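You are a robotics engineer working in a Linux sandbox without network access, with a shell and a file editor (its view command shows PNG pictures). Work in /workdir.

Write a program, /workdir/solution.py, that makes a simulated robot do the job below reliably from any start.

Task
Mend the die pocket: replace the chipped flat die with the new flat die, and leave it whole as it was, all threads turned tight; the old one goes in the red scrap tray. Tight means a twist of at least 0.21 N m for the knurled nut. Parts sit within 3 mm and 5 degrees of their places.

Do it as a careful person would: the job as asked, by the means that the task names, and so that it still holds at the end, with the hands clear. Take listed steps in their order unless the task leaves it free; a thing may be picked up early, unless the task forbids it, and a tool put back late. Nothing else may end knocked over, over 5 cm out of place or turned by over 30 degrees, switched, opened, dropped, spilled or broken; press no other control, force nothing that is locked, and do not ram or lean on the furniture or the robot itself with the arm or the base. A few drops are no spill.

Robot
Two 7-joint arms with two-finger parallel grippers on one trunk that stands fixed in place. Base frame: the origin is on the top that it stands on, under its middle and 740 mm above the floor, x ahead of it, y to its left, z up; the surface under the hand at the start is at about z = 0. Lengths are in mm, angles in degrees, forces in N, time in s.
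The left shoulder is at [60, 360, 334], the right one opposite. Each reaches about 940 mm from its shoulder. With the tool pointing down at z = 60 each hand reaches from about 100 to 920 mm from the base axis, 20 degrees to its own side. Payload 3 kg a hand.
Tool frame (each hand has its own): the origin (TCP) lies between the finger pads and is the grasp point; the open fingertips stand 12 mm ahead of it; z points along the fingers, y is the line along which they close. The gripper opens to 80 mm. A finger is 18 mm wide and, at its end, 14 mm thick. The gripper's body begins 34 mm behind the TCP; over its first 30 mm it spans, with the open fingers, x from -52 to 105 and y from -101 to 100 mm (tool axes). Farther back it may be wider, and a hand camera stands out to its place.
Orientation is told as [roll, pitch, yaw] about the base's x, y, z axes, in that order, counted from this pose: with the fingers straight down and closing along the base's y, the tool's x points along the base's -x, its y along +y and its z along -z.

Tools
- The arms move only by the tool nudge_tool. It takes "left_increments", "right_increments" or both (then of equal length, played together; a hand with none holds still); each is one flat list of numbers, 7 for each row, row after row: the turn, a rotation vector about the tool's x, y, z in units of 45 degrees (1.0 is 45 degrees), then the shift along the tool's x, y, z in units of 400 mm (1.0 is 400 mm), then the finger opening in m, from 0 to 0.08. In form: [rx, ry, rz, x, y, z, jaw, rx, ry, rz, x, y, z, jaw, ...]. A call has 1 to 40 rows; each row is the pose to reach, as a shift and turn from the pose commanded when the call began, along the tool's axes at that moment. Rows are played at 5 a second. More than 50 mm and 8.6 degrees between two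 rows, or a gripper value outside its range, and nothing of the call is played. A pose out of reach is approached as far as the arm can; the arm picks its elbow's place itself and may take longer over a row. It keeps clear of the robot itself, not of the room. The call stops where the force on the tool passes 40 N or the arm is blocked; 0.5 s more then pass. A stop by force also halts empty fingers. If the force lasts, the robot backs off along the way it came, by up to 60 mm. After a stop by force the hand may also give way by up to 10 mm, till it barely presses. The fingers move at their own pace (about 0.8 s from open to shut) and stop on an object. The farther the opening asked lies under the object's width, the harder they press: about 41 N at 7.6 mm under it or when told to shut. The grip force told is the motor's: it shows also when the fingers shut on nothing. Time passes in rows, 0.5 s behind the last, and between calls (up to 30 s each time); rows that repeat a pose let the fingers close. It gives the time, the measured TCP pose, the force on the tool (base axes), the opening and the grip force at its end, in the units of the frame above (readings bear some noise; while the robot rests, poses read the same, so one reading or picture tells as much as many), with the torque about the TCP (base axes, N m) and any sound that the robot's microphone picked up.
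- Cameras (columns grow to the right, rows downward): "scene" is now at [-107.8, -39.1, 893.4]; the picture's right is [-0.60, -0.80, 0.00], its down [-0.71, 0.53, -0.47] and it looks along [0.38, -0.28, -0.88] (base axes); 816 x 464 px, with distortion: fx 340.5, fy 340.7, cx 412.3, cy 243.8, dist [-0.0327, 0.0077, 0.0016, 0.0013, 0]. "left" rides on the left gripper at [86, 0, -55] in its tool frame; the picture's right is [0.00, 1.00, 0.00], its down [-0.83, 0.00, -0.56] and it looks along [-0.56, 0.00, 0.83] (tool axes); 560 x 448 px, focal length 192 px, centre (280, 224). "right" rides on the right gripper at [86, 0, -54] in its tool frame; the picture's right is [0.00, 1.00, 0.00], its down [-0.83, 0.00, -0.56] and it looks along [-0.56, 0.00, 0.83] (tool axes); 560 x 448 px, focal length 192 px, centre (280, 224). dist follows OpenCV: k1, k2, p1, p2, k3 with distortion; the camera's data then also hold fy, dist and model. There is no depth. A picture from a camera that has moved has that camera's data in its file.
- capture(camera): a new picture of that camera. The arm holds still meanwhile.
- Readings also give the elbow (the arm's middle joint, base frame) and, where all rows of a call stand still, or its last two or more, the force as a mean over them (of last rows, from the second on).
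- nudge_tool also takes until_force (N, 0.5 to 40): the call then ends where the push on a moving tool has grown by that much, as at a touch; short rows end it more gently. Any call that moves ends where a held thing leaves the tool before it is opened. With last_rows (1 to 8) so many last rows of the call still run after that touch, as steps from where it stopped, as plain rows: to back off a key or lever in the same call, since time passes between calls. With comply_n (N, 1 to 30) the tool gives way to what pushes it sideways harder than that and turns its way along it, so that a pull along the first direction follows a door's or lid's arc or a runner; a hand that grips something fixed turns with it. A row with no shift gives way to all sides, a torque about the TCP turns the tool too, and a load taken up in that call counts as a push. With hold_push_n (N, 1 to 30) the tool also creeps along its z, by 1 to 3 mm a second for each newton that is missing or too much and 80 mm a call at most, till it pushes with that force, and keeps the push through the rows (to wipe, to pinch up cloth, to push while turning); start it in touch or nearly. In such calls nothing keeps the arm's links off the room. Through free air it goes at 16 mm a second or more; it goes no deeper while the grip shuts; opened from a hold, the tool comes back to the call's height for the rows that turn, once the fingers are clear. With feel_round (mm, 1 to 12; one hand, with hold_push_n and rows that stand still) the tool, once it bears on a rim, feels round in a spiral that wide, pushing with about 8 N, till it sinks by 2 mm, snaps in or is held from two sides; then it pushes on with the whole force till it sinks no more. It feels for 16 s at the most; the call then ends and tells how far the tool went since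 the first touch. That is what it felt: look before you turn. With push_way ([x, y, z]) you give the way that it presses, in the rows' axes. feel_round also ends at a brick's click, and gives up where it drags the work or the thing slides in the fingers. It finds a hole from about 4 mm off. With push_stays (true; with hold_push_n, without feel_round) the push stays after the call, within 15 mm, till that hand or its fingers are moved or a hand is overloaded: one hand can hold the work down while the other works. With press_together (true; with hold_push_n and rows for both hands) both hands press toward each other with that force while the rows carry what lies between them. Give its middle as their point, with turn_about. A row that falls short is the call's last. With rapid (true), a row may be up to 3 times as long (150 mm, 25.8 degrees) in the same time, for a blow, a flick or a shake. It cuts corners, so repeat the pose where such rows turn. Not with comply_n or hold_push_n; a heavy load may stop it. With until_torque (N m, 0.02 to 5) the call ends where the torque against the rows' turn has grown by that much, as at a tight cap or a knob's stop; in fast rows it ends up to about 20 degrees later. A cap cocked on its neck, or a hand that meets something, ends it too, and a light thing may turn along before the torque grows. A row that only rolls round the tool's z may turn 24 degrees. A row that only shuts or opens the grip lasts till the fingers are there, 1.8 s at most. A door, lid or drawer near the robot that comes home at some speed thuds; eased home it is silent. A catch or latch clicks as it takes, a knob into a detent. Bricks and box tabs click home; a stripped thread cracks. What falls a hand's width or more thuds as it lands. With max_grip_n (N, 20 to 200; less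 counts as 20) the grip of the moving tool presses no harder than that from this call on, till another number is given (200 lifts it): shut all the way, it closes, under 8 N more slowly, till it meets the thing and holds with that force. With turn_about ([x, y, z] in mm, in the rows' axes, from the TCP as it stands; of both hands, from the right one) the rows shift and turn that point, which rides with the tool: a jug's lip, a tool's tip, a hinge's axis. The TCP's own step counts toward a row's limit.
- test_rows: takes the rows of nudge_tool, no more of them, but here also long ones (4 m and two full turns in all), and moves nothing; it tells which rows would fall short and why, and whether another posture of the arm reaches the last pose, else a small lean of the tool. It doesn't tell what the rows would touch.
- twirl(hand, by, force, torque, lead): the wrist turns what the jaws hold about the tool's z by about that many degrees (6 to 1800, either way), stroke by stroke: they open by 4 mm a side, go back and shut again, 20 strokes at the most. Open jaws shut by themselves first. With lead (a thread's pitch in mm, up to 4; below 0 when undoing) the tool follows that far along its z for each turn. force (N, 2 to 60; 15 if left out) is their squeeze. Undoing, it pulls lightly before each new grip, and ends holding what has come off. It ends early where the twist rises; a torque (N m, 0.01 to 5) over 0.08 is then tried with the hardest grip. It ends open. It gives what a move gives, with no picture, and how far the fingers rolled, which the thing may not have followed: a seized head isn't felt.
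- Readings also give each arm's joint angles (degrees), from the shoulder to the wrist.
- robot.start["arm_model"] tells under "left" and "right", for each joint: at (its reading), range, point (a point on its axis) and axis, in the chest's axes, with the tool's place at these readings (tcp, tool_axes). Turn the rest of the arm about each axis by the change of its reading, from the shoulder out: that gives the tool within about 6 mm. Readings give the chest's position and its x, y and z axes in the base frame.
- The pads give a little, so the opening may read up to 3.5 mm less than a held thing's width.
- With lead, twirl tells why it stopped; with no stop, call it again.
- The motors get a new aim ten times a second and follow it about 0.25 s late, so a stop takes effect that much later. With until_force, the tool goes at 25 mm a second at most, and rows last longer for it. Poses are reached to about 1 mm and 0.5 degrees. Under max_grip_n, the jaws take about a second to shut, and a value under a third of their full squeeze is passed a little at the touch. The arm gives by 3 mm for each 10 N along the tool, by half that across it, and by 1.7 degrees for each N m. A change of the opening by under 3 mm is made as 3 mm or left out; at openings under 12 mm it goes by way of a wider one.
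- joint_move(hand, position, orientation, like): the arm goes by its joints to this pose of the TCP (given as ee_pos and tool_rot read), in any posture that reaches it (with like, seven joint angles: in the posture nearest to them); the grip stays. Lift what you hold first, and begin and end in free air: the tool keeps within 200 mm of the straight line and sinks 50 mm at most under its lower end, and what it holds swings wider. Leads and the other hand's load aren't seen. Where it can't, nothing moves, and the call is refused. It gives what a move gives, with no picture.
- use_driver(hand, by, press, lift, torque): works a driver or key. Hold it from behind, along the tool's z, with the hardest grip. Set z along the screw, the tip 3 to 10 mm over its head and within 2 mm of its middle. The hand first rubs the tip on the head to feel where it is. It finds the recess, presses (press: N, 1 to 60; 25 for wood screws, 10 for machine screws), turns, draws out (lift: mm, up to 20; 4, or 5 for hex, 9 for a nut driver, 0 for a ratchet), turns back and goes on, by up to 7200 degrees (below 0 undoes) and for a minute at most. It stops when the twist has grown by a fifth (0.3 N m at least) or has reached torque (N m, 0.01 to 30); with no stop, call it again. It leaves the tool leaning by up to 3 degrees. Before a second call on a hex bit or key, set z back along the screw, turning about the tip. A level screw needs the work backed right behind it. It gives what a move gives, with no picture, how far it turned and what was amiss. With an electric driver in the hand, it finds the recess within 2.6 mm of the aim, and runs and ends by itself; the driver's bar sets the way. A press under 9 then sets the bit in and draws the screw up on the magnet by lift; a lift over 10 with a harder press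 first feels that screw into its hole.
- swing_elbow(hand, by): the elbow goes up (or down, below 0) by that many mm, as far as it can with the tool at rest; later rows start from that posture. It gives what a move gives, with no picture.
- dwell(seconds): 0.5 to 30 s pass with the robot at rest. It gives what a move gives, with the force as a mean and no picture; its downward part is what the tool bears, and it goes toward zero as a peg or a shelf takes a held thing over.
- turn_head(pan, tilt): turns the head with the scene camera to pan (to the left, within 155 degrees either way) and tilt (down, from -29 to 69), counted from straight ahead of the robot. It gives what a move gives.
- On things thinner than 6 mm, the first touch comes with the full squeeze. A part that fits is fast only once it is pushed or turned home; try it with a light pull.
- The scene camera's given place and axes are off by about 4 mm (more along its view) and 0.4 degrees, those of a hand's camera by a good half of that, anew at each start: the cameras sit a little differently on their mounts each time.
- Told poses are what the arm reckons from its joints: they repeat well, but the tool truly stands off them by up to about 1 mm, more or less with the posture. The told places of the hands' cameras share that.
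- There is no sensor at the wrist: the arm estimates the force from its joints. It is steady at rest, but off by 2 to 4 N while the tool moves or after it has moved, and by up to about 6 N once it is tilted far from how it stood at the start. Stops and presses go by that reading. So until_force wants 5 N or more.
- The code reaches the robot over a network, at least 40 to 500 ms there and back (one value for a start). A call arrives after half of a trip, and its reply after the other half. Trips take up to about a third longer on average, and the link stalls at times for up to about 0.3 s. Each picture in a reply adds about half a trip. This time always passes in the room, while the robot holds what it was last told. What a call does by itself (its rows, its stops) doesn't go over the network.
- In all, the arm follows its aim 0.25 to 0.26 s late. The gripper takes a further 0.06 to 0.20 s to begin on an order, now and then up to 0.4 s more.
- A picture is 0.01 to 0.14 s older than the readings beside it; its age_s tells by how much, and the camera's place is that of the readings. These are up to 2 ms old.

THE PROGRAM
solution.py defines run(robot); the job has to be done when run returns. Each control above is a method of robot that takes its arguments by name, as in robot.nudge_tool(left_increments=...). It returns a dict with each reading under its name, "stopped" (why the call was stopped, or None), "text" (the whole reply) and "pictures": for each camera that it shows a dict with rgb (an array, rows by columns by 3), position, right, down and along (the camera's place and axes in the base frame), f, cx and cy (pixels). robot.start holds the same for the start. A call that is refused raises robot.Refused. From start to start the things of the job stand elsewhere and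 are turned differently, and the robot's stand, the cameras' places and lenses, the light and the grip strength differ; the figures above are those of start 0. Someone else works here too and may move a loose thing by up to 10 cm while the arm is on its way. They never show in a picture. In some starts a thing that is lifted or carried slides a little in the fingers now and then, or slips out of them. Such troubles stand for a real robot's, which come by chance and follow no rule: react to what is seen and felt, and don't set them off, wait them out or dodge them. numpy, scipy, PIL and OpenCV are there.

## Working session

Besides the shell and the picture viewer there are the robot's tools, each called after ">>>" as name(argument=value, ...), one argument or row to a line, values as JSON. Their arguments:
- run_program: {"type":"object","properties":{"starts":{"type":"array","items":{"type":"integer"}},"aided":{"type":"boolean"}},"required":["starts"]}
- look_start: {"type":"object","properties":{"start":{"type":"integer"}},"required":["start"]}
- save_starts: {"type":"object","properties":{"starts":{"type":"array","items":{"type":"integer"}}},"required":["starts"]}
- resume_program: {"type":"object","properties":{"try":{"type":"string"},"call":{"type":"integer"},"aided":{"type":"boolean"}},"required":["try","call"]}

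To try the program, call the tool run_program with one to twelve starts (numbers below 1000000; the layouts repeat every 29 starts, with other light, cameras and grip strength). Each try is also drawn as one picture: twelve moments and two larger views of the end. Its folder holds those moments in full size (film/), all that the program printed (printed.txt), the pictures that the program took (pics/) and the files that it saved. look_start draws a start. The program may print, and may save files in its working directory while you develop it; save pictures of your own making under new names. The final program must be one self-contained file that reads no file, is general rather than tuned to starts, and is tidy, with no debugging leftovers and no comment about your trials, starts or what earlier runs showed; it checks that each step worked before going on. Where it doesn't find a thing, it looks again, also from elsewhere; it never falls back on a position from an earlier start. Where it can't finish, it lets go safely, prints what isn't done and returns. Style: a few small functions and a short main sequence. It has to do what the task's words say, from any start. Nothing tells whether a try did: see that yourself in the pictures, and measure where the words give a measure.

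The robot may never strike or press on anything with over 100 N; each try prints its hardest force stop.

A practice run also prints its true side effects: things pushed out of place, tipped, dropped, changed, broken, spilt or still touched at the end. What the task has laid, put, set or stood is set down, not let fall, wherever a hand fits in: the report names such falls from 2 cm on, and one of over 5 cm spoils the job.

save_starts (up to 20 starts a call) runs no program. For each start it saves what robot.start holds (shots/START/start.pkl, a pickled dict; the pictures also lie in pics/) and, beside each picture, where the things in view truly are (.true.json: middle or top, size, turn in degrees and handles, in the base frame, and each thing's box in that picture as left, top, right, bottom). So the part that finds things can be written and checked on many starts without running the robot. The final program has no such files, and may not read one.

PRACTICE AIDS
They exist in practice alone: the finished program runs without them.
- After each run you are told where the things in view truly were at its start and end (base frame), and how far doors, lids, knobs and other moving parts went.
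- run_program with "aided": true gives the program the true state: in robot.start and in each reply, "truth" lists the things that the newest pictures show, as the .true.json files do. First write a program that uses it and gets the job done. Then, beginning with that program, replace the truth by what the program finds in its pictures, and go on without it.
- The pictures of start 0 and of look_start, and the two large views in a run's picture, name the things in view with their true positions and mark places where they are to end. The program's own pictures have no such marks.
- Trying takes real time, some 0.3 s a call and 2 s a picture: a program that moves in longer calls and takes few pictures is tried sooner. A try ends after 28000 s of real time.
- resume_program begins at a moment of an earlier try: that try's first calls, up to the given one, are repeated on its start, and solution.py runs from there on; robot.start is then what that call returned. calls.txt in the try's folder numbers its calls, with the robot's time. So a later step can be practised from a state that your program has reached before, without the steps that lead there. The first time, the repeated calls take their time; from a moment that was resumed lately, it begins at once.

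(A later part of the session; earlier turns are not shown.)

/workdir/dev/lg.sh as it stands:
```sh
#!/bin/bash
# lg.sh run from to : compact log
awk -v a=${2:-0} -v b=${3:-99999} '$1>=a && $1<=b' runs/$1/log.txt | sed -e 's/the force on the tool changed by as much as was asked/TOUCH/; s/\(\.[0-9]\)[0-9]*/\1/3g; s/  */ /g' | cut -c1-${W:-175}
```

```bash
cd /workdir; cat src/3_bench.py src/4_arm.py
```

```text
class Bench:
    """The table and what is known of the things on it."""

    def __init__(self):
        self.pocket = Thing('die pocket', POCKET, loose=False)
        self.tray = Thing('scrap tray', TRAY, FLIPS[:2], loose=False, walls=TRAY_WALLS)
        self.old_die, self.new_die = Thing('chipped die', OLD_DIE, FLIPS), Thing('new die', NEW_DIE)
        self.clamps = [Thing('clamp', CLAMP, FLIPS[::2], mark=clamp_mark()) for _ in CLAMP_SEATS]
        self.nuts = [Thing('nut', NUT, SPINS) for _ in NUT_SEATS]
        riders = [self.old_die, *self.clamps, *self.nuts]
        for rider, seat in zip(riders, [DIE_SEAT, *CLAMP_SEATS, *NUT_SEATS]):
            rider.host, rider.offset, rider.seat = self.pocket, seat, seat
        self.new_die.seat = DIE_SEAT
        self.things = [self.pocket, self.tray, self.new_die, *riders]
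        self.stand = boxes(frame(), STAND)
        self.fixtures = [Box(frame(z=-50), np.array((2000, 2000, 50)))] + [     # higher up, the arms keep clear unaided
            Box(frame(*centre[:2]), np.array((size[0] / 2, size[1] / 2, min(size[2], 25)))) for centre, size, *_ in STAND]
        self.lanes, self.ends = np.arange(-450, 451, 30), np.full(31, 700)
        self.spots = np.zeros((0, 3))

    def measure(self, view):
        """Take from an overview where the bare table ends, and where there is room to set things down."""
        wood = np.uint8(view.colours == WOOD)
        points = grid(np.arange(400, 711, 10), self.lanes, [0])
        bare = read(cv2.erode(wood, np.ones((9, 9))), view.project(points))
        self.ends = grey_closing((bare * points[:, 0]).reshape(-1, len(self.lanes)).max(0, initial=400), 7) + 10
        self.fixtures += [Box(frame(end, lane, 0, pitch=26) @ frame(100, 0, 150), np.array((100, 25, 150)))
                          for end, lane in zip(self.ends, self.lanes)]      # the leaflet leans back from there
        points = grid(np.arange(130, 500, 30), np.arange(-300, 301, 30), [0])
        self.spots = points[read(cv2.blur(np.float32(wood), (33, 33)), view.project(points)) > .97]

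    def on_table(self, points):
        x, y = points[:, 0], points[:, 1]
        return (x > -80) & (abs(y) < 650) & (x < np.interp(y, self.lanes, self.ends))

    def around(self, *left_out):
        """The boxes of all things whose place is known, but for these."""
        return [box for thing in self.things if thing not in left_out and thing.pose is not None
                for box in boxes(thing.pose, thing.walls)]

    def obstacles(self, *left_out):
        return self.fixtures + self.around(*left_out)

    def guesses(self, thing, views, lying):
        riders = [rider for rider in self.things if rider.host is thing]
        return search(thing, views, self.around(thing, *riders), self.on_table, lying)

    def fit(self, thing, views, guesses, give, favour=0, **freedom):
        """The best fit from these guesses, with some favour for the first; the thing's mark tells its ends apart."""
        host, offset, fits = thing.host, thing.offset, []
        for guess in guesses:
            thing.place(guess)
            fits.append(refine(thing, views, self.stand + self.around(thing), guess, give, **freedom))
        thing.host, thing.offset = host, offset
        return max(fits, key=lambda fit: fit.quality + .15 * shows_mark(thing, views, fit.pose) + favour * (fit is fits[0]))

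    def host_at(self, pose):
        """The pocket or the tray, if the pose lies over it."""
        return next((host for host in (self.pocket, self.tray)
                     if (abs(relative(host.pose, pose)[:2, 3]) < host.half[:2]).all()), None)

    def settle(self, thing, pose):
        """Note a thing's pose. What lies flat on the table is levelled; what rests on another thing moves with it."""
        host = self.host_at(pose) if thing.loose else None
        flat = thing.tip(pose) < 5 and pose[2, 3] - thing.depth(pose) < 2.5
        thing.place(thing.rested(pose) if flat and not host else pose, host)

# ---------------------------------------------------------------- moving

TOOL = np.array((-1, 1, -1))        # turns a vector of a hand's frame into its tool frame
HUB = np.array((290, 0))            # open air that both hands reach at any turn of the wrist
CAMERA = frame(-85.7, 0, 54.8, 90, 0, 145.8)    # on the hand, give or take its mount
HOVER = 42                          # height from which a part is approached


class Arm:
    """One arm with its gripper and its camera."""

    def __init__(self, robot, side, bench):
        self.robot, self.side, self.bench, self.sign = robot, side, bench, 1 if side == 'left' else -1
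        self.base = np.array(robot.start['arm_model'][side]['point'][0][:2])
        self.camera, self.mount_give = CAMERA, (2, 2, 4, .3, .3, .3)
        self.load, self.load_gap = None, 0
        self.due = None             # where the load is first looked for if it slips out
        self.snags = []             # poses at which the hand was held up
        self.note(robot.start)
        self.jaw = min(self.gap, 80)

    def note(self, reply):
        self.pose = frame(*reply[self.side + '_ee_pos'], *reply[self.side + '_tool_rot'][::-1])
        self.gap = reply[self.side + '_finger_gap']

    def look(self):
        picture = self.robot.capture(camera=self.side)['pictures'][self.side]
        return View(picture, self.pose @ self.camera, self.pose, self.gap)

    def polar(self, poses):
        """Reach and bearing from the arm's base, height, the wrist's turn from mid-range, pitch and roll."""
        x, y = (poses[..., :2, 3] - self.base).T
        yaw, pitch, roll = Rotation.from_matrix(poses[..., :3, :3]).as_euler('ZYX', degrees=True).T
        bearing = np.degrees(np.arctan2(y, x))
        return np.array([np.hypot(x, y), bearing, poses[..., 2, 3], wrap(yaw - bearing + 45 * self.sign), pitch, roll]).T

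    def pose_at(self, reach, bearing, z, wrist, pitch=0, roll=0):
        place = self.base + reach * np.array([np.cos(np.radians(bearing)), np.sin(np.radians(bearing))])
        return frame(*place, z, wrist + bearing - 45 * self.sign, pitch, roll)

    def upright(self, place, z, wrist):
        return self.pose_at(*self.polar(frame(*place, z))[:3], wrist)

    def between(self, start, end, shift=40, turn=7):
        """Steps from one pose to another that swing about the base and never wind the wrist past its stop."""
        start, end = self.polar(start), self.polar(end)
        change = end - start
        length = np.linalg.norm([change[0], np.radians(change[1]) * max(start[0], end[0]), change[2]])
        angle = abs(change[1] + change[3]) + np.hypot(*change[4:])
        count = int(max(length / shift, angle / turn)) + 1
        return [self.pose_at(*(start + change * (k + 1) / count)) for k in range(count)]

    def along(self, route, shift, turn):
        return [pose for start, end in zip(route, route[1:]) for pose in self.between(start, end, shift, turn)]

    def lifted(self, pose, level, share=0):
        """The pose at this level at least, and that share of the way to the hub."""
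        place, hub = self.polar(pose), self.polar(frame(*HUB))
        return self.pose_at(*(place + share * (hub - place))[:2], max(level, place[2] - 1), *place[3:])

    def pole_gap(self, poses, place):
        """How far the gripper's body, a bar crossed by the camera's bracket, is from an upright pole."""
        pole = np.c_[np.tile(place, (len(poses), 1)), poses[:, 2, 3] + 60]
        x, y, _ = placed(np.linalg.inv(poses), pole[:, None])[:, 0].T
        return np.min([np.hypot((abs(x - middle) - a).clip(0), (abs(y) - b).clip(0))
                       for middle, a, b in ((0, 28, 100), (-26, 78, 28))], axis=0)

    def strain(self, poses):
        """How awkward each pose is: far, near, twisted, behind the mast or close to the robot. 100 is hopeless."""
        poses = np.reshape(poses, (-1, 4, 4))
        reach, bearing, _, wrist, _, _ = self.polar(poses @ frame(z=100)).T
        room = np.minimum(self.pole_gap(poses, self.base * (1, -1)) - 93, self.pole_gap(poses, (0, 0)) - 30)
        excess = np.array([(340 - reach) / 75, (reach - 700) / 100, (abs(wrist) - 110) / 52,
                           (-self.sign * bearing - 82) / 13, (60 - room) / 65])
        snags = sum(np.abs(relative(snag, poses) - np.eye(4))[:, :3].dot((60, 60, 60, 1)).max(1) < 40 for snag in self.snags)
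        return 100 * (excess.clip(0) ** 2).max(0) + 35 * snags

    def room(self, poses, jaw, *left_out):
        """For each pose, how far the hand stays from the table and the things on it."""
        return clearance(poses, hand_boxes(jaw), self.bench.obstacles(self.load, *left_out))

    def rows(self, poses):
        steps = relative(self.pose, np.array(poses))
        turns = Rotation.from_matrix(steps[:, :3, :3]).as_rotvec(degrees=True)
        for before, turn in zip(turns, turns[1:]):      # keep counting past half a turn
            axis = turn / (np.linalg.norm(turn) + 1e-9)
            turn += 360 * axis * np.round((before - turn) @ axis / 360)
        rows = np.c_[turns * TOOL / 45, steps[:, :3, 3] * TOOL / 400, np.full(len(poses), self.jaw / 1000)]
        return {self.side + '_increments': rows.ravel().tolist()}

    def is_clear(self, *route):
        carried = hand_boxes(self.jaw) + (boxes(self.load.offset, self.load.solids[:1]) if self.load else [])
        return clearance(self.along(route, 20, 15), carried, self.bench.obstacles(self.load)).min() > 8

    def gate(self, pose, level):
        """Where the way from a pose reaches the level: straight above it, or slanting away if the robot is close."""
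        straight, slanted = self.lifted(pose, level), self.lifted(pose, level, .2)
        return slanted if self.strain(straight) > 50 and self.is_clear(pose, slanted) else straight

    def route(self, goal, *further):
        """Poses that lead up, over everything and down to the goal, or None if the arm cannot follow them."""
        for level, via_hub in product((125, 180, 240), (False, True)):
            level = level if via_hub else max(level, goal[2, 3], self.pose[2, 3] - 1)
            route = [self.gate(pose, level) for pose in (self.pose, goal)]
            route[1:1] = [self.lifted(pose, level, 1) for pose in (self.pose, goal) if via_hub]
            if self.is_clear(*route):
                if self.follows(self.along([self.pose, *route, goal, *further], 250, 60)):
                    return [*route, goal]
                if via_hub:
                    break
        return None

    def follows(self, poses):
        try:
            return 'every row is in reach' in self.robot.test_rows(**self.rows(poses))['text']
        except self.robot.Refused:
            return False

    def play(self, poses, **options):
        """Run through the poses. Tells whether a touch that the options ask for ended the run."""
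        try:
            reply = self.robot.nudge_tool(**self.rows(poses), **options)
        except self.robot.Refused as refusal:
            raise Mishap(refusal) from refusal
        self.note(reply)
        stop = reply['stopped'] or ''
        if self.load and (self.gap < self.load_gap - 5 or 'left the tool' in stop):
            part, self.load = self.load, None
            part.place(self.due)
            part.fell = True
            raise Mishap(f'the {part.name} slipped out of the fingers')
        if 'asked' in stop or 'feel_round' in options:
            return True
        if stop or self.miss(poses[-1]) > 7:
            if "robot's body" in reply['text']:     # give the forearm more room round the mast
                self.note(self.robot.swing_elbow(hand=self.side, by=-50))
            raise self.snag(stop or 'the hand does not get there')
        return False

    def miss(self, pose):
        """How far the hand is from the pose, in mm or half degrees."""
        miss = relative(pose, self.pose)
        return max(*abs(miss[:3, 3]), 2 * np.degrees(Rotation.from_matrix(miss[:3, :3]).magnitude()))

    def snag(self, reason):
        self.snags.append(self.pose)
        return Mishap(reason)

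    def move(self, goal, slack=0, **options):
        if self.miss(goal) < slack:
            return False
        while len(poses := self.between(self.pose, goal)) > 30:
            self.play(poses[:25])
        return self.play(poses, **options)

    def descend(self, goal):
        if self.move(goal, 2, until_force=10):
            raise self.snag('the hand met something on its way down')

    def lower(self, goal):
        """Go down to 3 mm under the goal, slowly at the end, or until the load bears."""
        self.play(self.between(self.pose, raised(goal, 4)) + [raised(goal, z) for z in range(3, -4, -1)], until_force=6)

    def roll(self, jaw, angle):
        """Set the jaws, then turn the hand anticlockwise about its own axis."""
        self.jaw, turns = jaw, np.linspace(0, angle, int(abs(angle) / 23) + 2)
        self.play([self.pose @ frame(yaw=turn) for turn in turns])

    def twist(self, angle, torque):
        """Turn what is between the jaws clockwise by the angle at most. Tells whether the twist rose to the torque."""
        reply = self.robot.twirl(hand=self.side, by=angle, force=40, torque=torque, lead=PITCH)
        self.note(reply)
        return 'rose to the torque' in (reply['stopped'] or '')

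    def press(self, poses, force, **options):
        """Run through the poses while pressing straight down."""
        self.play(poses, hold_push_n=force, push_way=(-self.pose[2, :3] * TOOL).tolist(), **options)

    def travel(self, goal):
        route = self.route(goal)
        if route is None:
            raise Mishap('the hand finds no way there')
        for pose in route[:-1]:
            self.move(pose, 3)
        self.descend(goal)

    def set_jaw(self, jaw):
        self.jaw = min(jaw, 80)
        self.play([self.pose] * 2)

    def park(self):
        """Swing out to the side, clear of the table and of the other arm."""
        self.travel(self.pose_at(480, 90 * self.sign, 400, 45 * self.sign))
```

```bash
cd /workdir; cat src/5_job.py
```

```text
# ---------------------------------------------------------------- the job

SURE, GOOD, FAIR = .68, .55, .42                        # qualities of a fit; a fair one does for what was expected
FLAT, FREE = (4, 4, 0, 0, 0, 4), (4, 4, 4, 5, 5, 5)     # how a thing may differ from a guess
HELD = (1.5, .3, 2, .3, 3, .3)                          # and how it may shift between the fingers
LOOKOUTS = [(330, -300), (120, -200), (330, 0), (330, 300), (420, -480), (120, 200)]
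PITCHES = (0, 10, -10, 20, -20, 45, -45)

Grip = namedtuple('Grip', 'pose width opening')
Goal = namedtuple('Goal', 'host seats')                 # poses on a thing, any of which will do
TABLE = Goal(None, [])


class Job:
    def __init__(self, robot):
        self.robot, self.bench = robot, Bench()
        self.arms = [Arm(robot, side, self.bench) for side in ('left', 'right')]

    # ------------------------------------------------------------ looking

    def survey(self):
        """Find the things from above, choose the arm for the pocket, and take a close look with its camera."""
        bench = self.bench
        for arm in self.arms:
            arm.park()
        self.robot.turn_head(pan=0, tilt=66)
        picture = self.robot.capture(camera='scene')['pictures']['scene']
        overview = View(picture, told_pose(picture))
        bench.measure(overview)
        for thing in (bench.pocket, bench.tray, bench.new_die):
            thing.place(next(bench.guesses(thing, [overview], True)))
        work = [bench.pocket.pose @ frame(x, 0, 60, yaw) for x in (-35, 35) for yaw in range(0, 360, 20)]
        self.arms.sort(key=lambda arm: arm.strain(work).clip(0, 100).sum())
        self.calibrate(self.find(bench.pocket, bench.pocket.pose[:2, 3]))
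        for thing in (bench.new_die, bench.tray):
            self.find(thing, thing.pose[:2, 3])
        return True

    def calibrate(self, views):
        """Work out from pictures of the whole pocket how the camera sits on the hand."""
        arm, pocket = self.arm, self.bench.pocket
        fit = refine(Thing('', WHOLE), views, [], pocket.pose, FLAT, mount_give=arm.mount_give)
        pocket.place(fit.pose)
        arm.camera, arm.mount_give = arm.camera @ fit.mount, (0,) * 6

    def look_round(self, place):
        """Pictures of a place from four sides, or from as near to it as the hand gets."""
        arm, views = self.arm, []
        inward = (HUB - place) / max(np.linalg.norm(HUB - place), 1)
        for wrist in np.array((-135, -45, 45, 135)) * (1 if arm.polar(arm.pose)[3] < 0 else -1):
            for shift, z in product((0, 40, 80, 130, 200), (125, 180)):
                pose = arm.upright(place + shift * inward, z, wrist)
                if arm.strain(pose) < 70 and arm.room(pose, arm.jaw) > 10 and arm.route(pose):
                    arm.travel(pose)
                    views.append(arm.look())
                    break
        return views

    def spot(self, thing, views, place):
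        """The best fit of a thing that may be anywhere in these pictures, but is likeliest to lie near a place."""
        best = Fit(0, np.eye(4), np.eye(4))
        for lying in (True, False)[:1 + thing.loose] if views else ():
            for guess in chain([thing.pose], self.bench.guesses(thing, views, lying)):
                flips = [thing.rested(pose) if lying else pose for pose in guess @ FLIPS[:4 if thing.loose else 2]]
                for give in np.outer((1, 2), FLAT if lying else FREE):
                    fit = self.bench.fit(thing, views, flips, give, mount_give=self.arm.mount_give)
                    doubt = .08 * (not lying) + np.clip(np.linalg.norm(fit.pose[:2, 3] - place) - 100, 0, 300) / 1200
                    if fit.quality - doubt > best.quality:
                        best = fit._replace(quality=fit.quality - doubt)
                    if best.quality > SURE:
                        return best
        return best

    def find(self, thing, place):
        """Look for a thing at a place, then wherever it seems to be, then all over the table."""
        places, seen = [place, *LOOKOUTS], []
        while places:
            seen.append(np.array(places.pop(0)))
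            views = self.look_round(seen[-1])
            fit = self.spot(thing, views, seen[-1])
            distances = np.linalg.norm(seen - fit.pose[:2, 3], axis=1)
            if fit.quality > (GOOD if distances[-1] < 60 else SURE) and distances[-1] < 120:
                self.bench.settle(thing, fit.pose)
                return views
            if fit.quality > .3 and distances.min() >= 60:
                places.insert(0, fit.pose[:2, 3])
        raise GiveUp(f'the {thing.name} is nowhere to be seen')

    def confirm(self, thing, views):
        """Whether the pictures show the thing about where it is thought to be. If so, its pose is put right."""
        before = thing.pose
        fit = self.bench.fit(thing, views, before @ FLIPS[:1 if thing.mark is None else 4],
                             FLAT if thing.tip(before) < 2 else FREE, .1, mount_give=self.arm.mount_give)
        if fit.quality < FAIR or np.linalg.norm(fit.pose[:3, 3] - before[:3, 3]) > 6:
            return False
        self.bench.settle(thing, fit.pose)
        return True

    def track(self, thing, view=None):
        """Make sure of a thing and of what it rests on. False if the hand had to go and look for one of them."""
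        view = view or self.arm.look()
        for each in filter(None, (thing.host, thing)):
            if not self.confirm(each, [view]):
                self.find(each, self.arm.pose[:2, 3])
                return False
        return True

    def check_hold(self, view):
        """See how the part sits in the fingers; it may have slid down."""
        arm, part = self.arm, self.arm.load
        guesses = [raised(part.pose, -slide) for slide in (0, 3, 6)]
        fit = self.bench.fit(part, [view], guesses, HELD, axes=arm.pose[:3, :3])
        if fit.quality > FAIR:
            part.place(fit.pose, arm)

    # ------------------------------------------------------------ planning

    def grips(self, arm, part):
        """The ways to take the part that touch nothing else, the easiest first."""
        options = []
        for twin, quarter in product(part.twins[:6] if part.round else FLIPS[:1], QUARTERS):
            upright = part.pose @ twin @ quarter
            length, width, height = part.half @ abs(quarter[:3, :3])
            if upright[2, 2] > .7 and abs(upright[2, 1]) < .5 and 10 * part.round < width < 30:
                for along, pitch in product((0, 7, -7, 14, -14, 25, -25, 36, -36), PITCHES):
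                    lift = max(np.clip(height - 4, 4, 21) if not part.round else 4,
                               13.7 + abs(pitch) / 20 - part.depth(part.pose))
                    if abs(along) < length - 7:
                        options.append((upright @ frame(along, 0, lift, pitch=pitch), 2 * width, abs(along) + 2 * width))
        poses, widths, costs = map(np.array, zip(*options))
        strains, grips = arm.strain(poses), []
        for k in np.argsort(costs + strains / 2 + 1.5 * tilt(poses)):
            if strains[k] < 100 and tilt(poses[k]) < 50:
                grips += [Grip(poses[k], widths[k], widths[k] + play) for play in (16, 7)
                          if arm.room(poses[k], widths[k] + play, part if part.round else None) > .6][:1]
        return grips

    def onto_seats(self, goal, part, hold):
        """Hand poses, with their costs, that bring the part, held like this, to the goal."""
        poses = (goal.host.pose @ np.array(goal.seats)[:, None] @ part.twins).reshape(-1, 4, 4) @ np.linalg.inv(hold)
        return poses, np.repeat(np.arange(len(goal.seats)), len(part.twins))

    def onto_table(self, spots, turns, tip, part, hold):
        """The same for the table, with at most so many turns left and so far to tip."""
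        poses, costs = [], []
        pitches = [pitch for pitch in PITCHES if part.turns_left(frame(pitch=pitch) @ hold) <= turns
                   and part.tip(frame(pitch=pitch) @ hold) < tip]
        for (spot, cost), pitch, yaw in product(spots, pitches, range(0, 360, 30)):
            lying = frame(yaw=yaw, pitch=pitch) @ hold
            poses.append(frame(*(spot + (0, 0, part.depth(lying)) - lying[:3, 3]), yaw, pitch))
            costs.append(cost + abs(pitch) + self.arms[0].strain(frame(*spot, yaw + 180))[0].clip(0, 100) / 2)
        return np.array(poses), np.array(costs)

    def spots(self, part):
        """The best free spots of the table for the part, each with a cost."""
        bench = self.bench
        poses = np.array([frame(*spot, 0) for spot in bench.spots])
        room = clearance(poses, [Box(frame(), np.zeros(3))], bench.obstacles(part)[1:]) - part.half[0]
        distance = np.linalg.norm(bench.spots - bench.pocket.pose[:3, 3], axis=1)
        strain = np.mean([self.arms[0].strain(poses @ frame(z=20, yaw=yaw)).clip(0, 100) for yaw in range(0, 360, 45)], 0)
        costs = 2 * (60 - room).clip(0) + (200 - distance).clip(0) + distance / 10 + 2 * strain
        costs += sum(40 * (np.linalg.norm(bench.spots - used, axis=1) < 70) for used in part.trail)
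        costs += np.min([self.arm.strain(poses @ frame(z=20, yaw=yaw)) for yaw in range(0, 360, 90)], 0)
        return [(bench.spots[k], costs[k]) for k in np.argsort(np.where(room > 30, costs, np.inf))[:6]]

    def stages(self, part, goal):
        """Where to take a part, by preference: to the goal, or to the table, as near the right way up as can be."""
        direct = [partial(self.onto_seats, goal)] if goal.host and self.arm is self.arms[0] else []
        spots = self.spots(part)
        return direct + [partial(self.onto_table, spots, *limits) for limits in ((0, 8), (0, 28), (1, 8), (2, 8))]

    def releases(self, stage, part, grip):
        """The best hand poses at which the part, taken with the hand at grip, can be let go at this stage."""
        arm, hold = self.arm, relative(grip, part.pose)
        poses, costs = stage(part, hold)
        if not len(poses):
            return []
        strains, width = arm.strain(poses), 2 * (part.half[0] if part.round else part.half @ abs(hold[1, :3]))
        fine = (strains < 100) & (tilt(poses) < 50) & (arm.room(poses, width + 8, part) > .3)
        order = np.argsort(costs + strains + abs(arm.polar(poses)[:, 3] - arm.polar(grip)[3]) / 20)
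        return list(poses[order][fine[order]][:4])

    def can_reach(self, pose):
        return self.arm.route(raised(pose, HOVER), pose) is not None

    def choose_grip(self, part, goal):
        """A grip from which the part can be taken on, if there is one. The other arm helps if need be."""
        for arm in self.arms:
            grips, refused = self.grips(arm, part), set()
            if grips:
                self.use(arm)
            for stage, (k, grip) in product(self.stages(part, goal), enumerate(grips)):
                if k not in refused and (releases := self.releases(stage, part, grip.pose)):
                    if not self.can_reach(grip.pose):
                        refused.add(k)
                    elif any(map(self.can_reach, releases)):
                        return grip
        return None

    def slides(self, arm, part):
        """Shifts, the best first, by which the part can slide to where it is easier to take; lengthwise is safest."""
        start, obstacles, options = part.pose, self.bench.obstacles(part)[1:], []
        for way, length in product(range(0, 360, 15), (60, 100, 150)):
            path = np.array([frame(*step * frame(yaw=way)[:3, 0]) for step in range(0, length + 1, 10)]) @ start
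            room = clearance(path, boxes(frame(), part.solids[:1]), obstacles)
            strain = min(arm.strain(path[-1] @ frame(along * part.half[0]) @ FLIPS[:2]).min() for along in (-.75, .75))
            if room.min() > min(room[0] - 1, 5) and strain < 90:
                sideways = abs(np.sin(np.radians(way - yaw_of(start))))
                options.append((strain - min(room[-1], 40) + 100 * sideways + length / 5, (path[-1] - start)[:3, 3]))
        return [shift for _, shift in sorted(options, key=lambda option: option[0])]

    def choose_drag(self, arm, part):
        """A path on which the shut fingers, pressing on the part's top and righting themselves, can slide it."""
        top, slides = part.pose[2, 3] + part.depth(part.pose) + 12, self.slides(arm, part)
        touches = np.array([frame(*(part.pose @ frame(along * part.half[0]))[:2, 3], top, *angles) for along, *angles
                            in product((0, .75, -.75), range(0, 360, 15), (0, 30, -15, -30), (0, 20, -20))])
        costs = arm.strain(touches) + tilt(touches)
        for touch in touches[np.argsort(costs)[:min(np.sum(costs < 160), 150)]]:
            if arm.room(touch, 0, part) > 2 and self.can_reach(touch):
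                for shift in slides:
                    drag = [touch, *arm.between(touch, frame(*touch[:3, 3] + shift, yaw_of(touch)), 5, 4)]
                    if arm.room(drag, 0, part).min() > 2 and arm.route(raised(touch, HOVER), *drag[::4], drag[-1]):
                        return drag
        return None

    def choose_release(self, part, goal):
        for stage in self.stages(part, goal):
            for release in self.releases(stage, part, self.arm.pose):
                if self.can_reach(release):
                    return release
        raise GiveUp(f'there is no place to put the {part.name}')

    # ------------------------------------------------------------ handling

    def use(self, arm):
        if arm is not self.arm:
            self.arm.park()
            self.arm = arm

    def drag(self, part):
        """Slide a part that no hand can take out of its corner."""
        for arm in self.arms:
            self.use(arm)
            if drag := self.choose_drag(arm, part):
                break
        else:
            raise GiveUp(f'the {part.name} lies where no hand can take it')
        arm.jaw = 0
        arm.travel(raised(drag[0], HOVER))
        arm.lower(drag[0])
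        arm.press(drag[:1] * 4 + drag, 10)
        part.place(frame(*(drag[-1] - drag[0])[:3, 3]) @ part.pose)
        self.back_off(part)

    def approach(self, part, pose, opening):
        """Bring the open fingers round the part, following it if it is a little off. False if it has been moved."""
        arm, before = self.arm, part.pose
        arm.jaw = opening
        arm.travel(raised(pose, HOVER))
        if not self.track(part) or not part.is_at(before, 6, 6):
            return False
        hold = relative(pose, before)
        if part.round:
            pose = frame(*(part.pose - before)[:3, 3]) @ pose
        else:
            pose = min(part.pose @ part.twins @ np.linalg.inv(hold), key=arm.miss)
        arm.move(raised(pose, HOVER))
        arm.descend(pose)
        if not self.confirm(part, [arm.look()]) or np.linalg.norm((relative(arm.pose, part.pose) - hold)[:3, 3]) > 4:
            raise Mishap(f'the {part.name} is not between the fingers')
        return True

    def lift(self, part, width):
        """Shut the fingers on the part and raise it. False if it is fast."""
        arm, hold = self.arm, relative(self.arm.pose, part.pose)
        arm.set_jaw(0)
        if not width - 4.5 < arm.gap < width + 2:
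            raise Mishap(f'the fingers did not close on the {part.name}')
        hold[1, 3] = 0
        arm.load, arm.load_gap, arm.due = part, arm.gap, part.pose
        part.place(arm.pose @ hold, arm)
        if arm.move(raised(arm.pose, HOVER), until_force=13):
            self.let_go(arm.due)
            return False
        self.check_hold(arm.look())
        return True

    def let_go(self, pose):
        part, self.arm.load = self.arm.load, None
        self.bench.settle(part, pose)
        part.fell = False
        self.arm.set_jaw(self.arm.gap + 10)

    def put(self, part, goal):
        """Set the part down at the goal, or on the table if it has to be taken anew, and see where it rests."""
        arm = self.arm
        release = self.choose_release(part, goal)
        target = release @ part.offset
        host = self.bench.host_at(target)
        seat = relative(host.pose, target) if host else None
        arm.travel(raised(release, HOVER))
        view = arm.look()
        self.check_hold(view)
        if host and not self.track(host, view):
            return
        arm.due = target = host.pose @ seat if host else target
        release = target @ np.linalg.inv(part.offset)
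        arm.move(raised(release, HOVER))
        arm.lower(release)
        self.press_home(part, target)
        self.let_go(target)
        part.trail.append(target[:3, 3])
        arm.move(raised(arm.pose, HOVER))
        self.track(part)

    def press_home(self, part, target):
        """If the part bears too high up, it has slid in the fingers or it rests on a rim and has to be felt in."""
        for attempt in range(3):
            if part.pose[2, 3] > target[2, 3] + 1.5:
                self.check_hold(self.arm.look())
            if part.pose[2, 3] < target[2, 3] + 3.5:
                return
            if attempt < 2:
                self.arm.press([self.arm.pose] * 3, 8, feel_round=3)
        raise Mishap(f'the {part.name} does not go down into its place')

    def has_arrived(self, part, goal):
        if part.host is not goal.host or goal.host and part.fell:
            return False
        if goal.host is self.bench.pocket:
            return part.is_at(goal.host.pose @ goal.seats[0], 2.5, 4.5)
        return part.pose[2, 3] - part.depth(part.pose) < 7

    def carry(self, part, goal):
        """Take the part one stage nearer to the goal. True once it is there."""
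        if not self.arm.load:
            if self.has_arrived(part, goal):
                return True
            grip = self.choose_grip(part, goal)
            if grip is None:
                self.drag(part)
            if grip is None or not self.approach(part, grip.pose, grip.opening):
                return False
            self.read_label(part)
            if not self.lift(part, grip.width):
                raise Mishap(f'the {part.name} does not come free')
        self.put(part, goal)
        return False

    def read_label(self, part):
        """The new die goes in the way round that the old one's label shows."""
        if part is self.bench.old_die and self.bench.new_die.mark is None:
            self.bench.new_die.mark = Mark(self.arm.look().face(part.pose, part, (26, 44)), 3)

    def persist(self, step, *arguments):
        """Repeat a step until it has worked; after a mishap, back off and look for the step's part again first."""
        shaken = False
        for _ in range(20):
            try:
                if shaken:
                    self.back_off(*arguments[:1])
                shaken = False
                if step(*arguments):
                    return
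            except Mishap as mishap:
                print(f'Trying again: {mishap}.')
                shaken = True
        raise GiveUp('it failed again and again')

    def back_off(self, part=None):
        arm = self.arm
        if not arm.load:
            arm.set_jaw(max(arm.jaw, arm.gap + 8, 28))
        with suppress(Mishap):
            arm.move(raised(arm.pose, np.clip(125 - arm.pose[2, 3], 0, HOVER)), 2)
        if part and not arm.load:
            self.track(part)

    # ------------------------------------------------------------ threads

    def around(self, nut, yaw):
        return frame(*nut.pose[:2, 3], nut.pose[2, 3] + 4, yaw)

    def choose_stroke(self, nut):
        """The hand's yaw round the nut and the widest anticlockwise swing that it can make from there."""
        arm = self.arm
        for span in (160, 115, 69, 46):
            swings = [[self.around(nut, start + turn) for turn in np.linspace(0, span, 8)] for start in range(0, 360, 12)]
            swings = [swing for swing in swings if arm.strain(swing).max() < 100 and arm.room(swing, 40, nut).min() > .6
                      and arm.polar(swing[0])[3] < arm.polar(swing[-1])[3]]
            for swing in sorted(swings, key=lambda swing: arm.strain(swing).max())[:3]:
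                if arm.route(raised(swing[0], HOVER), swing[0], swing[-1]):
                    return yaw_of(swing[0]), span
        raise GiveUp('there is no room to turn the nut')

    def turn(self, nut, yaw, span, total):
        """Turn the nut anticlockwise by the total angle, in strokes from this yaw that are no wider than the span."""
        arm, count = self.arm, int(np.ceil(abs(total) / span))
        for _ in range(count):
            arm.move(self.around(nut, yaw), 1.8)
            arm.roll(0, total / count)
            if not 24 < arm.gap < 30:
                raise Mishap('the fingers did not close on the nut')
            nut.offset = raised(nut.seat, np.clip(self.height(nut) + total / count / 360 * PITCH, 0, THREAD))
            arm.roll(40, -total / count)

    def height(self, nut):
        return nut.offset[2, 3] - nut.seat[2, 3]

    def on_stud(self, nut):
        return nut.host is self.bench.pocket and nut.is_at(nut.host.pose @ raised(nut.seat, THREAD / 2), THREAD, 8)

    def unscrew(self, nut):
        """Undo the nut until it lifts off its stud."""
        if self.arm.load or not self.on_stud(nut):
            return True
        yaw, span = self.choose_stroke(nut)
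        if not self.approach(nut, self.around(nut, yaw), 44):
            return False
        self.turn(nut, yaw, span, 360 * (THREAD - self.height(nut)) / PITCH + 230)
        return self.lift(nut, 28)

    def screw_on(self, nut):
        """Set the nut on its stud, run it down, and tighten it until the wrist has twice felt more than enough twist."""
        arm, pocket = self.arms[0], self.bench.pocket
        if self.arm.load or nut.fell or not self.on_stud(nut):
            self.persist(self.carry, nut, Goal(pocket, [raised(nut.seat, THREAD)]))
        yaw, span = self.choose_stroke(nut)
        if not self.approach(nut, self.around(nut, yaw + span), 44):
            return False
        self.turn(nut, yaw + span, span, -360 * self.height(nut) / PITCH)
        checks = []
        while checks[-2:] != [True, True]:
            if len(checks) > 15:
                raise Mishap('the nut does not get tight')
            arm.move(self.around(nut, yaw + span), 1.8)
            checks.append(arm.twist(min(span, 120), 1.4 * TIGHT))
            arm.move(self.around(nut, yaw + span), 1.8)
            self.turn(nut, yaw + span, span, -45)       # on to where the fingers slide on the knurl
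        arm.move(raised(arm.pose, HOVER))
        self.track(nut)
        return nut.is_at(pocket.pose @ nut.seat, 2, 4)

    # ------------------------------------------------------------ finishing

    def inspect(self):
        bench = self.bench
        views = self.find(bench.pocket, bench.pocket.pose[:2, 3])
        for part in (bench.new_die, *bench.clamps, *bench.nuts):
            if not (self.confirm(part, views) and part.is_at(bench.pocket.pose @ part.seat, 3, 5)):
                raise GiveUp(f'the {part.name} does not seem to sit in its place')
        return True

    def withdraw(self):
        """Set down what is still in the hand, and take the hand away."""
        arm = self.arm
        if arm.load:
            arm.move(raised(arm.pose, -arm.pose[2, 3]), until_force=6)
            self.let_go(arm.load.pose)
        self.back_off()
        arm.park()
        return True


def run(robot):
    job = Job(robot)
    bench = job.bench
    in_tray = Goal(bench.tray, [frame(x, 0, z, yaw, roll=roll) for (z, roll), yaw, x
                                in product(((8, 0), (1, 90)), (0, 25, -25), (0, 18, -18))])
    steps = [('find the pocket, the tray and the new die', job.survey)]
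    for nut in bench.nuts:
        steps += [('undo a nut', job.unscrew, nut), ('lay a nut aside', job.carry, nut, TABLE)]
    steps += [('lay a clamp aside', job.carry, clamp, TABLE) for clamp in bench.clamps]
    steps += [('put the chipped die in the scrap tray', job.carry, bench.old_die, in_tray)]
    steps += [(f'put the {part.name} in its place', job.carry, part, Goal(bench.pocket, [part.seat]))
              for part in (bench.new_die, *bench.clamps)]
    steps += [('screw a nut on tight', job.screw_on, nut) for nut in bench.nuts]
    steps += [('check the whole pocket', job.inspect)]
    try:
        while steps:
            job.persist(*steps[0][1:])
            steps.pop(0)
        print('The die pocket is mended.')
    except GiveUp as reason:
        print(f'Stopped: {reason}. Not done: {"; ".join(step[0] for step in steps)}.')
    with suppress(GiveUp):
        job.persist(job.withdraw)
```

```bash
cd /workdir; cat dev/ev.sh dev/build.sh; ls dev; cat dev/harness.py 2>/dev/null | head -120; wc -l runs/032_start67/log.txt runs/032_start80/log.txt
```

```text
#!/bin/bash
# ev.sh run from to : log without tests, level travel and all but the best of each batch of fits
W=${W:-215} /workdir/dev/lg.sh $1 $2 $3 | grep -v 'test:' | python3 -c "
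import sys,re
best=None
def flush():
    global best
    if best: print(best[1],end='')
    best=None
for l in sys.stdin:
    m=re.match(r'\s*(\d+) \d+ fit (.*?) views (\[.*?\]) q ([\d.]+)',l)
    if m:
        key=m.group(2)+m.group(3); q=float(m.group(4))
        if best and best[2]!=key: flush()
        if not best or q>best[0]: best=(q,l,key)
        continue
    flush()
    if re.search(r'move . \d+ (\{.until_force.: 10\} )?\[[-\d.]+, [-\d.]+, (1[278]\d|2[34]\d|39\d|40\d)\.',l) and 'stopped' not in l and 'reach' not in l: continue
    print(re.sub(r'\{.until_force.: (\d+)\}',r'uf\1',l).replace('; the commanded pose','|'),end='')
flush()"
#!/bin/bash
cd /workdir
if [ "$1" = clean ]; then cat src/*.py > solution.py; else cat src/*.py dev/harness.py $1 > solution.py; fi
python -c "import ast;ast.parse(open('/workdir/solution.py').read())" && wc -l solution.py
__pycache__
a.py
b.py
build.sh
cls.py
ed.py
ev.sh
fitgeo.py
fitgeo2.py
harness.py
lg.sh
lib.py
m0.png
m1.png
mount2.npy
o1.txt
ortho.py
p_cal.py
p_data.py
p_drag.py
p_hand.py
p_off.py
p_self.py
p_touch.py
p_tq.py
q.py
sheet.py
short.sh
show.py
stats.py
t_basin.py
t_cal.py
t_die.py
t_dim.py
t_find.py
t_mark.py
t_mark2.py
t_scene.py
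tv.py
vis0.py


# ================= development harness =================
import pickle as _pk, time as _time, traceback as _tb, builtins as _bi
_log = open('log.txt', 'w')
_T0 = _time.time()
class _S: clock = 0; truth = []; calls = 0; views = 0; tests = 0; mishaps = 0
np.set_printoptions(suppress=True, precision=1, linewidth=200)
def L(*a):
    _log.write('%4d %5.0f ' % (_S.calls, _S.clock) + ' '.join(str(x) for x in a) + '\n'); _log.flush()
def print(*a):
    L('PRINT', *a); _bi.print('[%d]' % _S.calls, *a)
def _fmt(T):
    e = Rotation.from_matrix(T[:3, :3] @ frame(pitch=1e-3)[:3, :3]).as_euler('ZYX', degrees=True)
    return '(%.1f %.1f %.1f | %.1f %.1f %.1f)' % (*T[:3, 3], *e)
_NAMES = {'die pocket': 'die pocket', 'scrap tray': 'scrap tray', 'new die': 'flat die', 'chipped die': 'chipped flat die', 'clamp': 'die clamp', 'nut': 'knurled nut'}
def _err(thing, T):
    c = [t for t in _S.truth if t['name'] == _NAMES[thing.name] and 'centre' in t]
    if not c: return ''
    t = min(c, key=lambda t: np.linalg.norm(T[:3, 3] - t['centre'])); p = np.array(t['centre'], float)
    if thing.name == 'die pocket': p[2] = 8
    if thing.name == 'scrap tray': p[2] = 13
    if thing.name == 'nut': p += 3 * T[:3, 2]
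    y = wrap(yaw_of(T) - t['yaw'] - 90 * (thing.name == 'clamp'))
    return 'ERR %s yaw %s tilt %s' % (T[:3, 3] - p, '-' if thing.round else '%.1f' % y, t['tilt'])
class _Robot:
    def __init__(s, r): s._r = r; s.start = r.start; s.Refused = r.Refused
    def __getattr__(s, name):
        def call(**kw):
            _S.calls += 1
            try: r = getattr(s._r, name)(**kw)
            except s.Refused as e:
                L('REFUSED', name, e); raise
            _S.clock = r.get('clock', _S.clock)
            if name == 'capture':
                _S.truth = r.get('truth', []); _S.pic = r['pictures'][kw['camera']]
            elif name == 'test_rows':
                _S.tests += 1
                if 'every row' not in r['text']: L('   test:', r['text'][:170].replace('\n', ' '))
            elif name == 'twirl':
                h = kw['hand']; L('   twirl', kw['by'], r[h + '_ee_pos'], r[h + '_tool_rot'], r['stopped'], [l for l in r['text'].split('\n') if 'rolled' in l or 'strokes' in l or 'sound' in l])
            elif name == 'nudge_tool':
                h = 'left' if 'left_increments' in kw else 'right'
                L('   move', h[0], len(kw[h + '_increments']) // 7, {k: v for k, v in kw.items() if 'incr' not in k} or '', r[h + '_ee_pos'], r[h + '_tool_rot'], 'F', r[h + '_wrist_force'], 'Mz', r[h + '_moment'][2], 'gap', r[h + '_finger_gap'], r[h + '_grasp_force'], r['stopped'] or '',
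                  *[l for l in r['text'].split('\n') if 'sound' in l or 'reach' in l or 'feel' in l or 'felt' in l or 'sank' in l or 'touch' in l])
            return r
        return call
_look = Arm.look
def look(self):
    v = _look(self); _S.views += 1; v.number = _S.views
    pic = dict(_S.pic); pic['rgb'] = cv2.imencode('.png', pic['rgb'], [cv2.IMWRITE_PNG_COMPRESSION, 1])[1] if SAVE_RGB else None
    with open('views.pkl', 'ab') as f:
        _pk.dump(dict(n=_S.views, call=_S.calls, pic=pic, camera=self.camera, hand=self.pose, gap=self.gap, truth=_S.truth, things=[t.pose for t in self.bench.things], mark=self.bench.new_die.mark and tuple(self.bench.new_die.mark), spots=self.bench.spots, side=self.side, ends=self.bench.ends), f)
    return v
SAVE_RGB = False
Arm.look = look
_fit = Bench.fit
def fit(self, thing, views, guesses, *a, **k):
    f = _fit(self, thing, views, guesses, *a, **k)
    L('  fit', thing.name, 'views', [getattr(v, 'number', 0) for v in views], 'q %.2f' % f.quality, _fmt(f.pose), 'moved', f.pose[:3, 3] - guesses[0][:3, 3], _err(thing, f.pose),
      'mount %s' % f.mount[:3, 3] if np.any(f.mount[:3, 3]) else '', 'hold ' + _fmt(relative(thing.host.pose, f.pose)) if isinstance(thing.host, Arm) else '')
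    return f
Bench.fit = fit
def _wrap(cls, name):
    f = getattr(cls, name)
    def g(self, *a, **k):
        L(name.upper(), *[getattr(x, 'name', None) or (_fmt(x) if getattr(x, 'shape', 0) == (4, 4) else getattr(getattr(x, 'host', 0), 'name', x)) for x in a])
        return f(self, *a, **k)
    setattr(cls, name, g)
for _n in ('survey', 'find', 'choose_grip', 'approach', 'lift', 'put', 'back_off', 'unscrew', 'screw_on', 'withdraw', 'drag', 'inspect'):
    if hasattr(Job, _n): _wrap(Job, _n)
_run = run
def run(robot):
    try: _run(_Robot(robot))
    except Exception:
        L(_tb.format_exc()); _bi.print(_tb.format_exc()[-700:])
    _bi.print('calls %d views %d tests %d clock %.0f wall %.0f cpu %.0f' % (_S.calls, _S.views, _S.tests, _S.clock, _time.time() - _T0, _time.process_time()))
   748 runs/032_start67/log.txt
   626 runs/032_start80/log.txt
  1374 total
```

```bash
cd /workdir; grep -n "PRINT\|^ *[0-9]* *[0-9]* [A-Z_]\{3,\} " runs/032_start67/log.txt | cut -c1-150 | awk '{$1="";print}' | head -120
```

```text
 9 18 FIND die pocket [ 93.7 -156.8]
 34 58 FIND new die [417.6 -51.2]
 50 78 FIND scrap tray [403.3 171.4]
 66 99 UNSCREW nut
 67 99 APPROACH nut (102.4 -114.6 77.0 | 108.0 0.0 0.0) 44
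 107 197 LIFT nut 28
 110 202 PUT nut Goal(host=None, seats=[])
 120 217 UNSCREW nut
 133 217 APPROACH nut (122.9 -177.9 77.0 | -144.0 0.0 0.0) 44
 214 377 LIFT nut 28
 217 381 PUT nut Goal(host=None, seats=[])
 227 396 CHOOSE_GRIP clamp Goal(host=None, seats=[])
 229 396 APPROACH clamp (103.8 -114.6 63.7 | -162.8 0.0 0.0) 42.400000000000006
 237 408 LIFT clamp 26.400000000000006
 240 413 PUT clamp Goal(host=None, seats=[])
 244 417 PRINT Trying again: the clamp slipped out of the fingers.
 244 417 BACK_OFF clamp
 246 419 FIND clamp [ 260.2 -230. ]
 262 438 CHOOSE_GRIP clamp Goal(host=None, seats=[])
 264 438 APPROACH clamp (123.5 -177.9 63.7 | 17.4 0.0 -0.0) 42.4
 271 451 LIFT clamp 26.4
 274 456 PUT clamp Goal(host=None, seats=[])
 285 472 CHOOSE_GRIP chipped die scrap tray
 287 472 APPROACH chipped die (91.0 -153.7 46.0 | -72.5 0.0 0.0) 36.0
 296 485 LIFT chipped die 20.0
 299 490 PUT chipped die scrap tray
 310 508 CHOOSE_GRIP new die die pocket
 312 508 APPROACH new die (409.5 -42.9 30.0 | 169.6 0.0 0.0) 36.0
 317 519 CHOOSE_GRIP new die die pocket
 319 519 APPROACH new die (409.4 -43.0 30.0 | -10.6 0.0 0.0) 36.0
 327 536 LIFT new die 20.0
 330 541 PUT new die die pocket
 341 557 CHOOSE_GRIP clamp die pocket
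 344 557 APPROACH clamp (211.7 -218.8 22.4 | 127.8 0.0 -0.0) 28.000000000000007
 352 575 LIFT clamp 12.000000000000005
 355 580 PUT clamp die pocket
 366 597 CHOOSE_GRIP clamp die pocket
 368 597 APPROACH clamp (309.2 -299.6 22.4 | 150.0 0.0 -0.0) 28.000000000000007
 375 608 LIFT clamp 12.000000000000005
 378 613 PUT clamp die pocket
 389 630 CHOOSE_GRIP clamp die pocket
 391 630 APPROACH clamp (429.9 -120.2 22.4 | 179.8 0.0 -0.0) 28.000000000000007
 398 642 LIFT clamp 12.000000000000005
 401 646 PUT clamp die pocket
 412 662 CHOOSE_GRIP clamp die pocket
 414 662 APPROACH clamp (429.9 -210.2 22.4 | -179.8 0.0 0.0) 28.000000000000007
 421 674 LIFT clamp 12.000000000000005
 424 679 PUT clamp die pocket
 435 696 CHOOSE_GRIP clamp die pocket
 437 696 APPROACH clamp (279.7 59.8 22.4 | 179.9 0.0 -0.0) 28.000000000000007
 444 708 LIFT clamp 12.000000000000005
 447 712 PUT clamp die pocket
 458 728 CHOOSE_GRIP clamp die pocket
 460 728 APPROACH clamp (369.4 29.9 22.4 | -179.8 0.0 0.0) 28.000000000000007
 467 739 LIFT clamp 12.000000000000005
 469 744 PRINT Trying again: the clamp slipped out of the fingers.
 469 744 BACK_OFF clamp
 472 746 CHOOSE_GRIP clamp die pocket
 474 746 APPROACH clamp (370.0 30.3 22.4 | -179.1 0.0 -0.0) 28.000000000000007
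 481 758 LIFT clamp 12.000000000000005
 484 762 PUT clamp die pocket
 495 780 CHOOSE_GRIP clamp die pocket
 497 780 APPROACH clamp (309.2 -299.6 22.4 | 150.1 0.0 0.0) 28.000000000000007
 504 792 LIFT clamp 12.000000000000005
 507 796 PUT clamp die pocket
 518 812 CHOOSE_GRIP clamp die pocket
 520 812 APPROACH clamp (429.5 -120.0 22.4 | 179.9 0.0 0.0) 28.000000000000007
 527 824 LIFT clamp 12.000000000000005
 530 828 PUT clamp die pocket
 541 844 CHOOSE_GRIP clamp die pocket
 543 844 APPROACH clamp (430.3 -209.9 22.4 | -179.9 0.0 -0.0) 28.000000000000007
 550 856 LIFT clamp 12.000000000000005
 553 860 PUT clamp die pocket
 564 877 CHOOSE_GRIP clamp die pocket
 566 877 APPROACH clamp (279.0 60.4 22.4 | -179.6 0.0 0.0) 28.000000000000007
 573 889 LIFT clamp 12.000000000000005
 576 894 PUT clamp die pocket
 588 914 CHOOSE_GRIP clamp die pocket
 590 914 APPROACH clamp (460.4 -0.1 22.4 | 0.3 0.0 0.0) 28.000000000000007
 597 926 LIFT clamp 12.000000000000005
 600 931 PUT clamp die pocket
 611 947 CHOOSE_GRIP clamp die pocket
 613 947 APPROACH clamp (370.9 30.2 22.4 | -0.2 0.0 -0.0) 28.000000000000007
 620 958 LIFT clamp 12.000000000000005
 623 963 PUT clamp die pocket
 634 981 CHOOSE_GRIP clamp die pocket
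 636 981 APPROACH clamp (400.8 -300.4 22.4 | -29.8 0.0 0.0) 28.000000000000007
 643 993 LIFT clamp 12.000000000000005
 646 998 PUT clamp die pocket
 657 1014 CHOOSE_GRIP clamp die pocket
 659 1014 APPROACH clamp (310.7 -300.3 22.4 | -29.8 0.0 0.0) 28.000000000000007
 666 1026 LIFT clamp 12.000000000000005
 669 1031 PUT clamp die pocket
 680 1048 CHOOSE_GRIP clamp die pocket
 682 1048 APPROACH clamp (430.0 -120.1 22.4 | 0.2 0.0 -0.0) 28.000000000000007
 689 1059 LIFT clamp 12.000000000000005
 692 1064 PUT clamp die pocket
 703 1080 CHOOSE_GRIP clamp die pocket
 705 1080 APPROACH clamp (429.7 -210.2 22.4 | -0.5 0.0 -0.0) 28.000000000000007
 712 1092 LIFT clamp 12.000000000000005
 715 1097 PUT clamp die pocket
 726 1113 CHOOSE_GRIP clamp die pocket
 728 1113 APPROACH clamp (190.6 -60.0 22.4 | -179.7 0.0 0.0) 28.000000000000007
 736 1131 LIFT clamp 12.000000000000009
 738 1135 PRINT Trying again: the clamp slipped out of the fingers.
 738 1135 BACK_OFF clamp
 741 1138 CHOOSE_GRIP clamp die pocket
 743 1138 APPROACH clamp (188.9 -59.2 22.4 | 178.8 0.0 -0.0) 28.000000000000007
 750 1150 LIFT clamp 12.000000000000009
 753 1154 PUT clamp die pocket
 764 1170 CHOOSE_GRIP clamp die pocket
 766 1170 APPROACH clamp (278.3 60.4 22.4 | -0.1 0.0 0.0) 28.000000000000007
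 774 1188 LIFT clamp 12.000000000000005
 777 1193 PUT clamp die pocket
 788 1209 PRINT Stopped: it failed again and again. Not done: put the clamp in its place; put the clamp in its place; screw a nut on tight; screw
```

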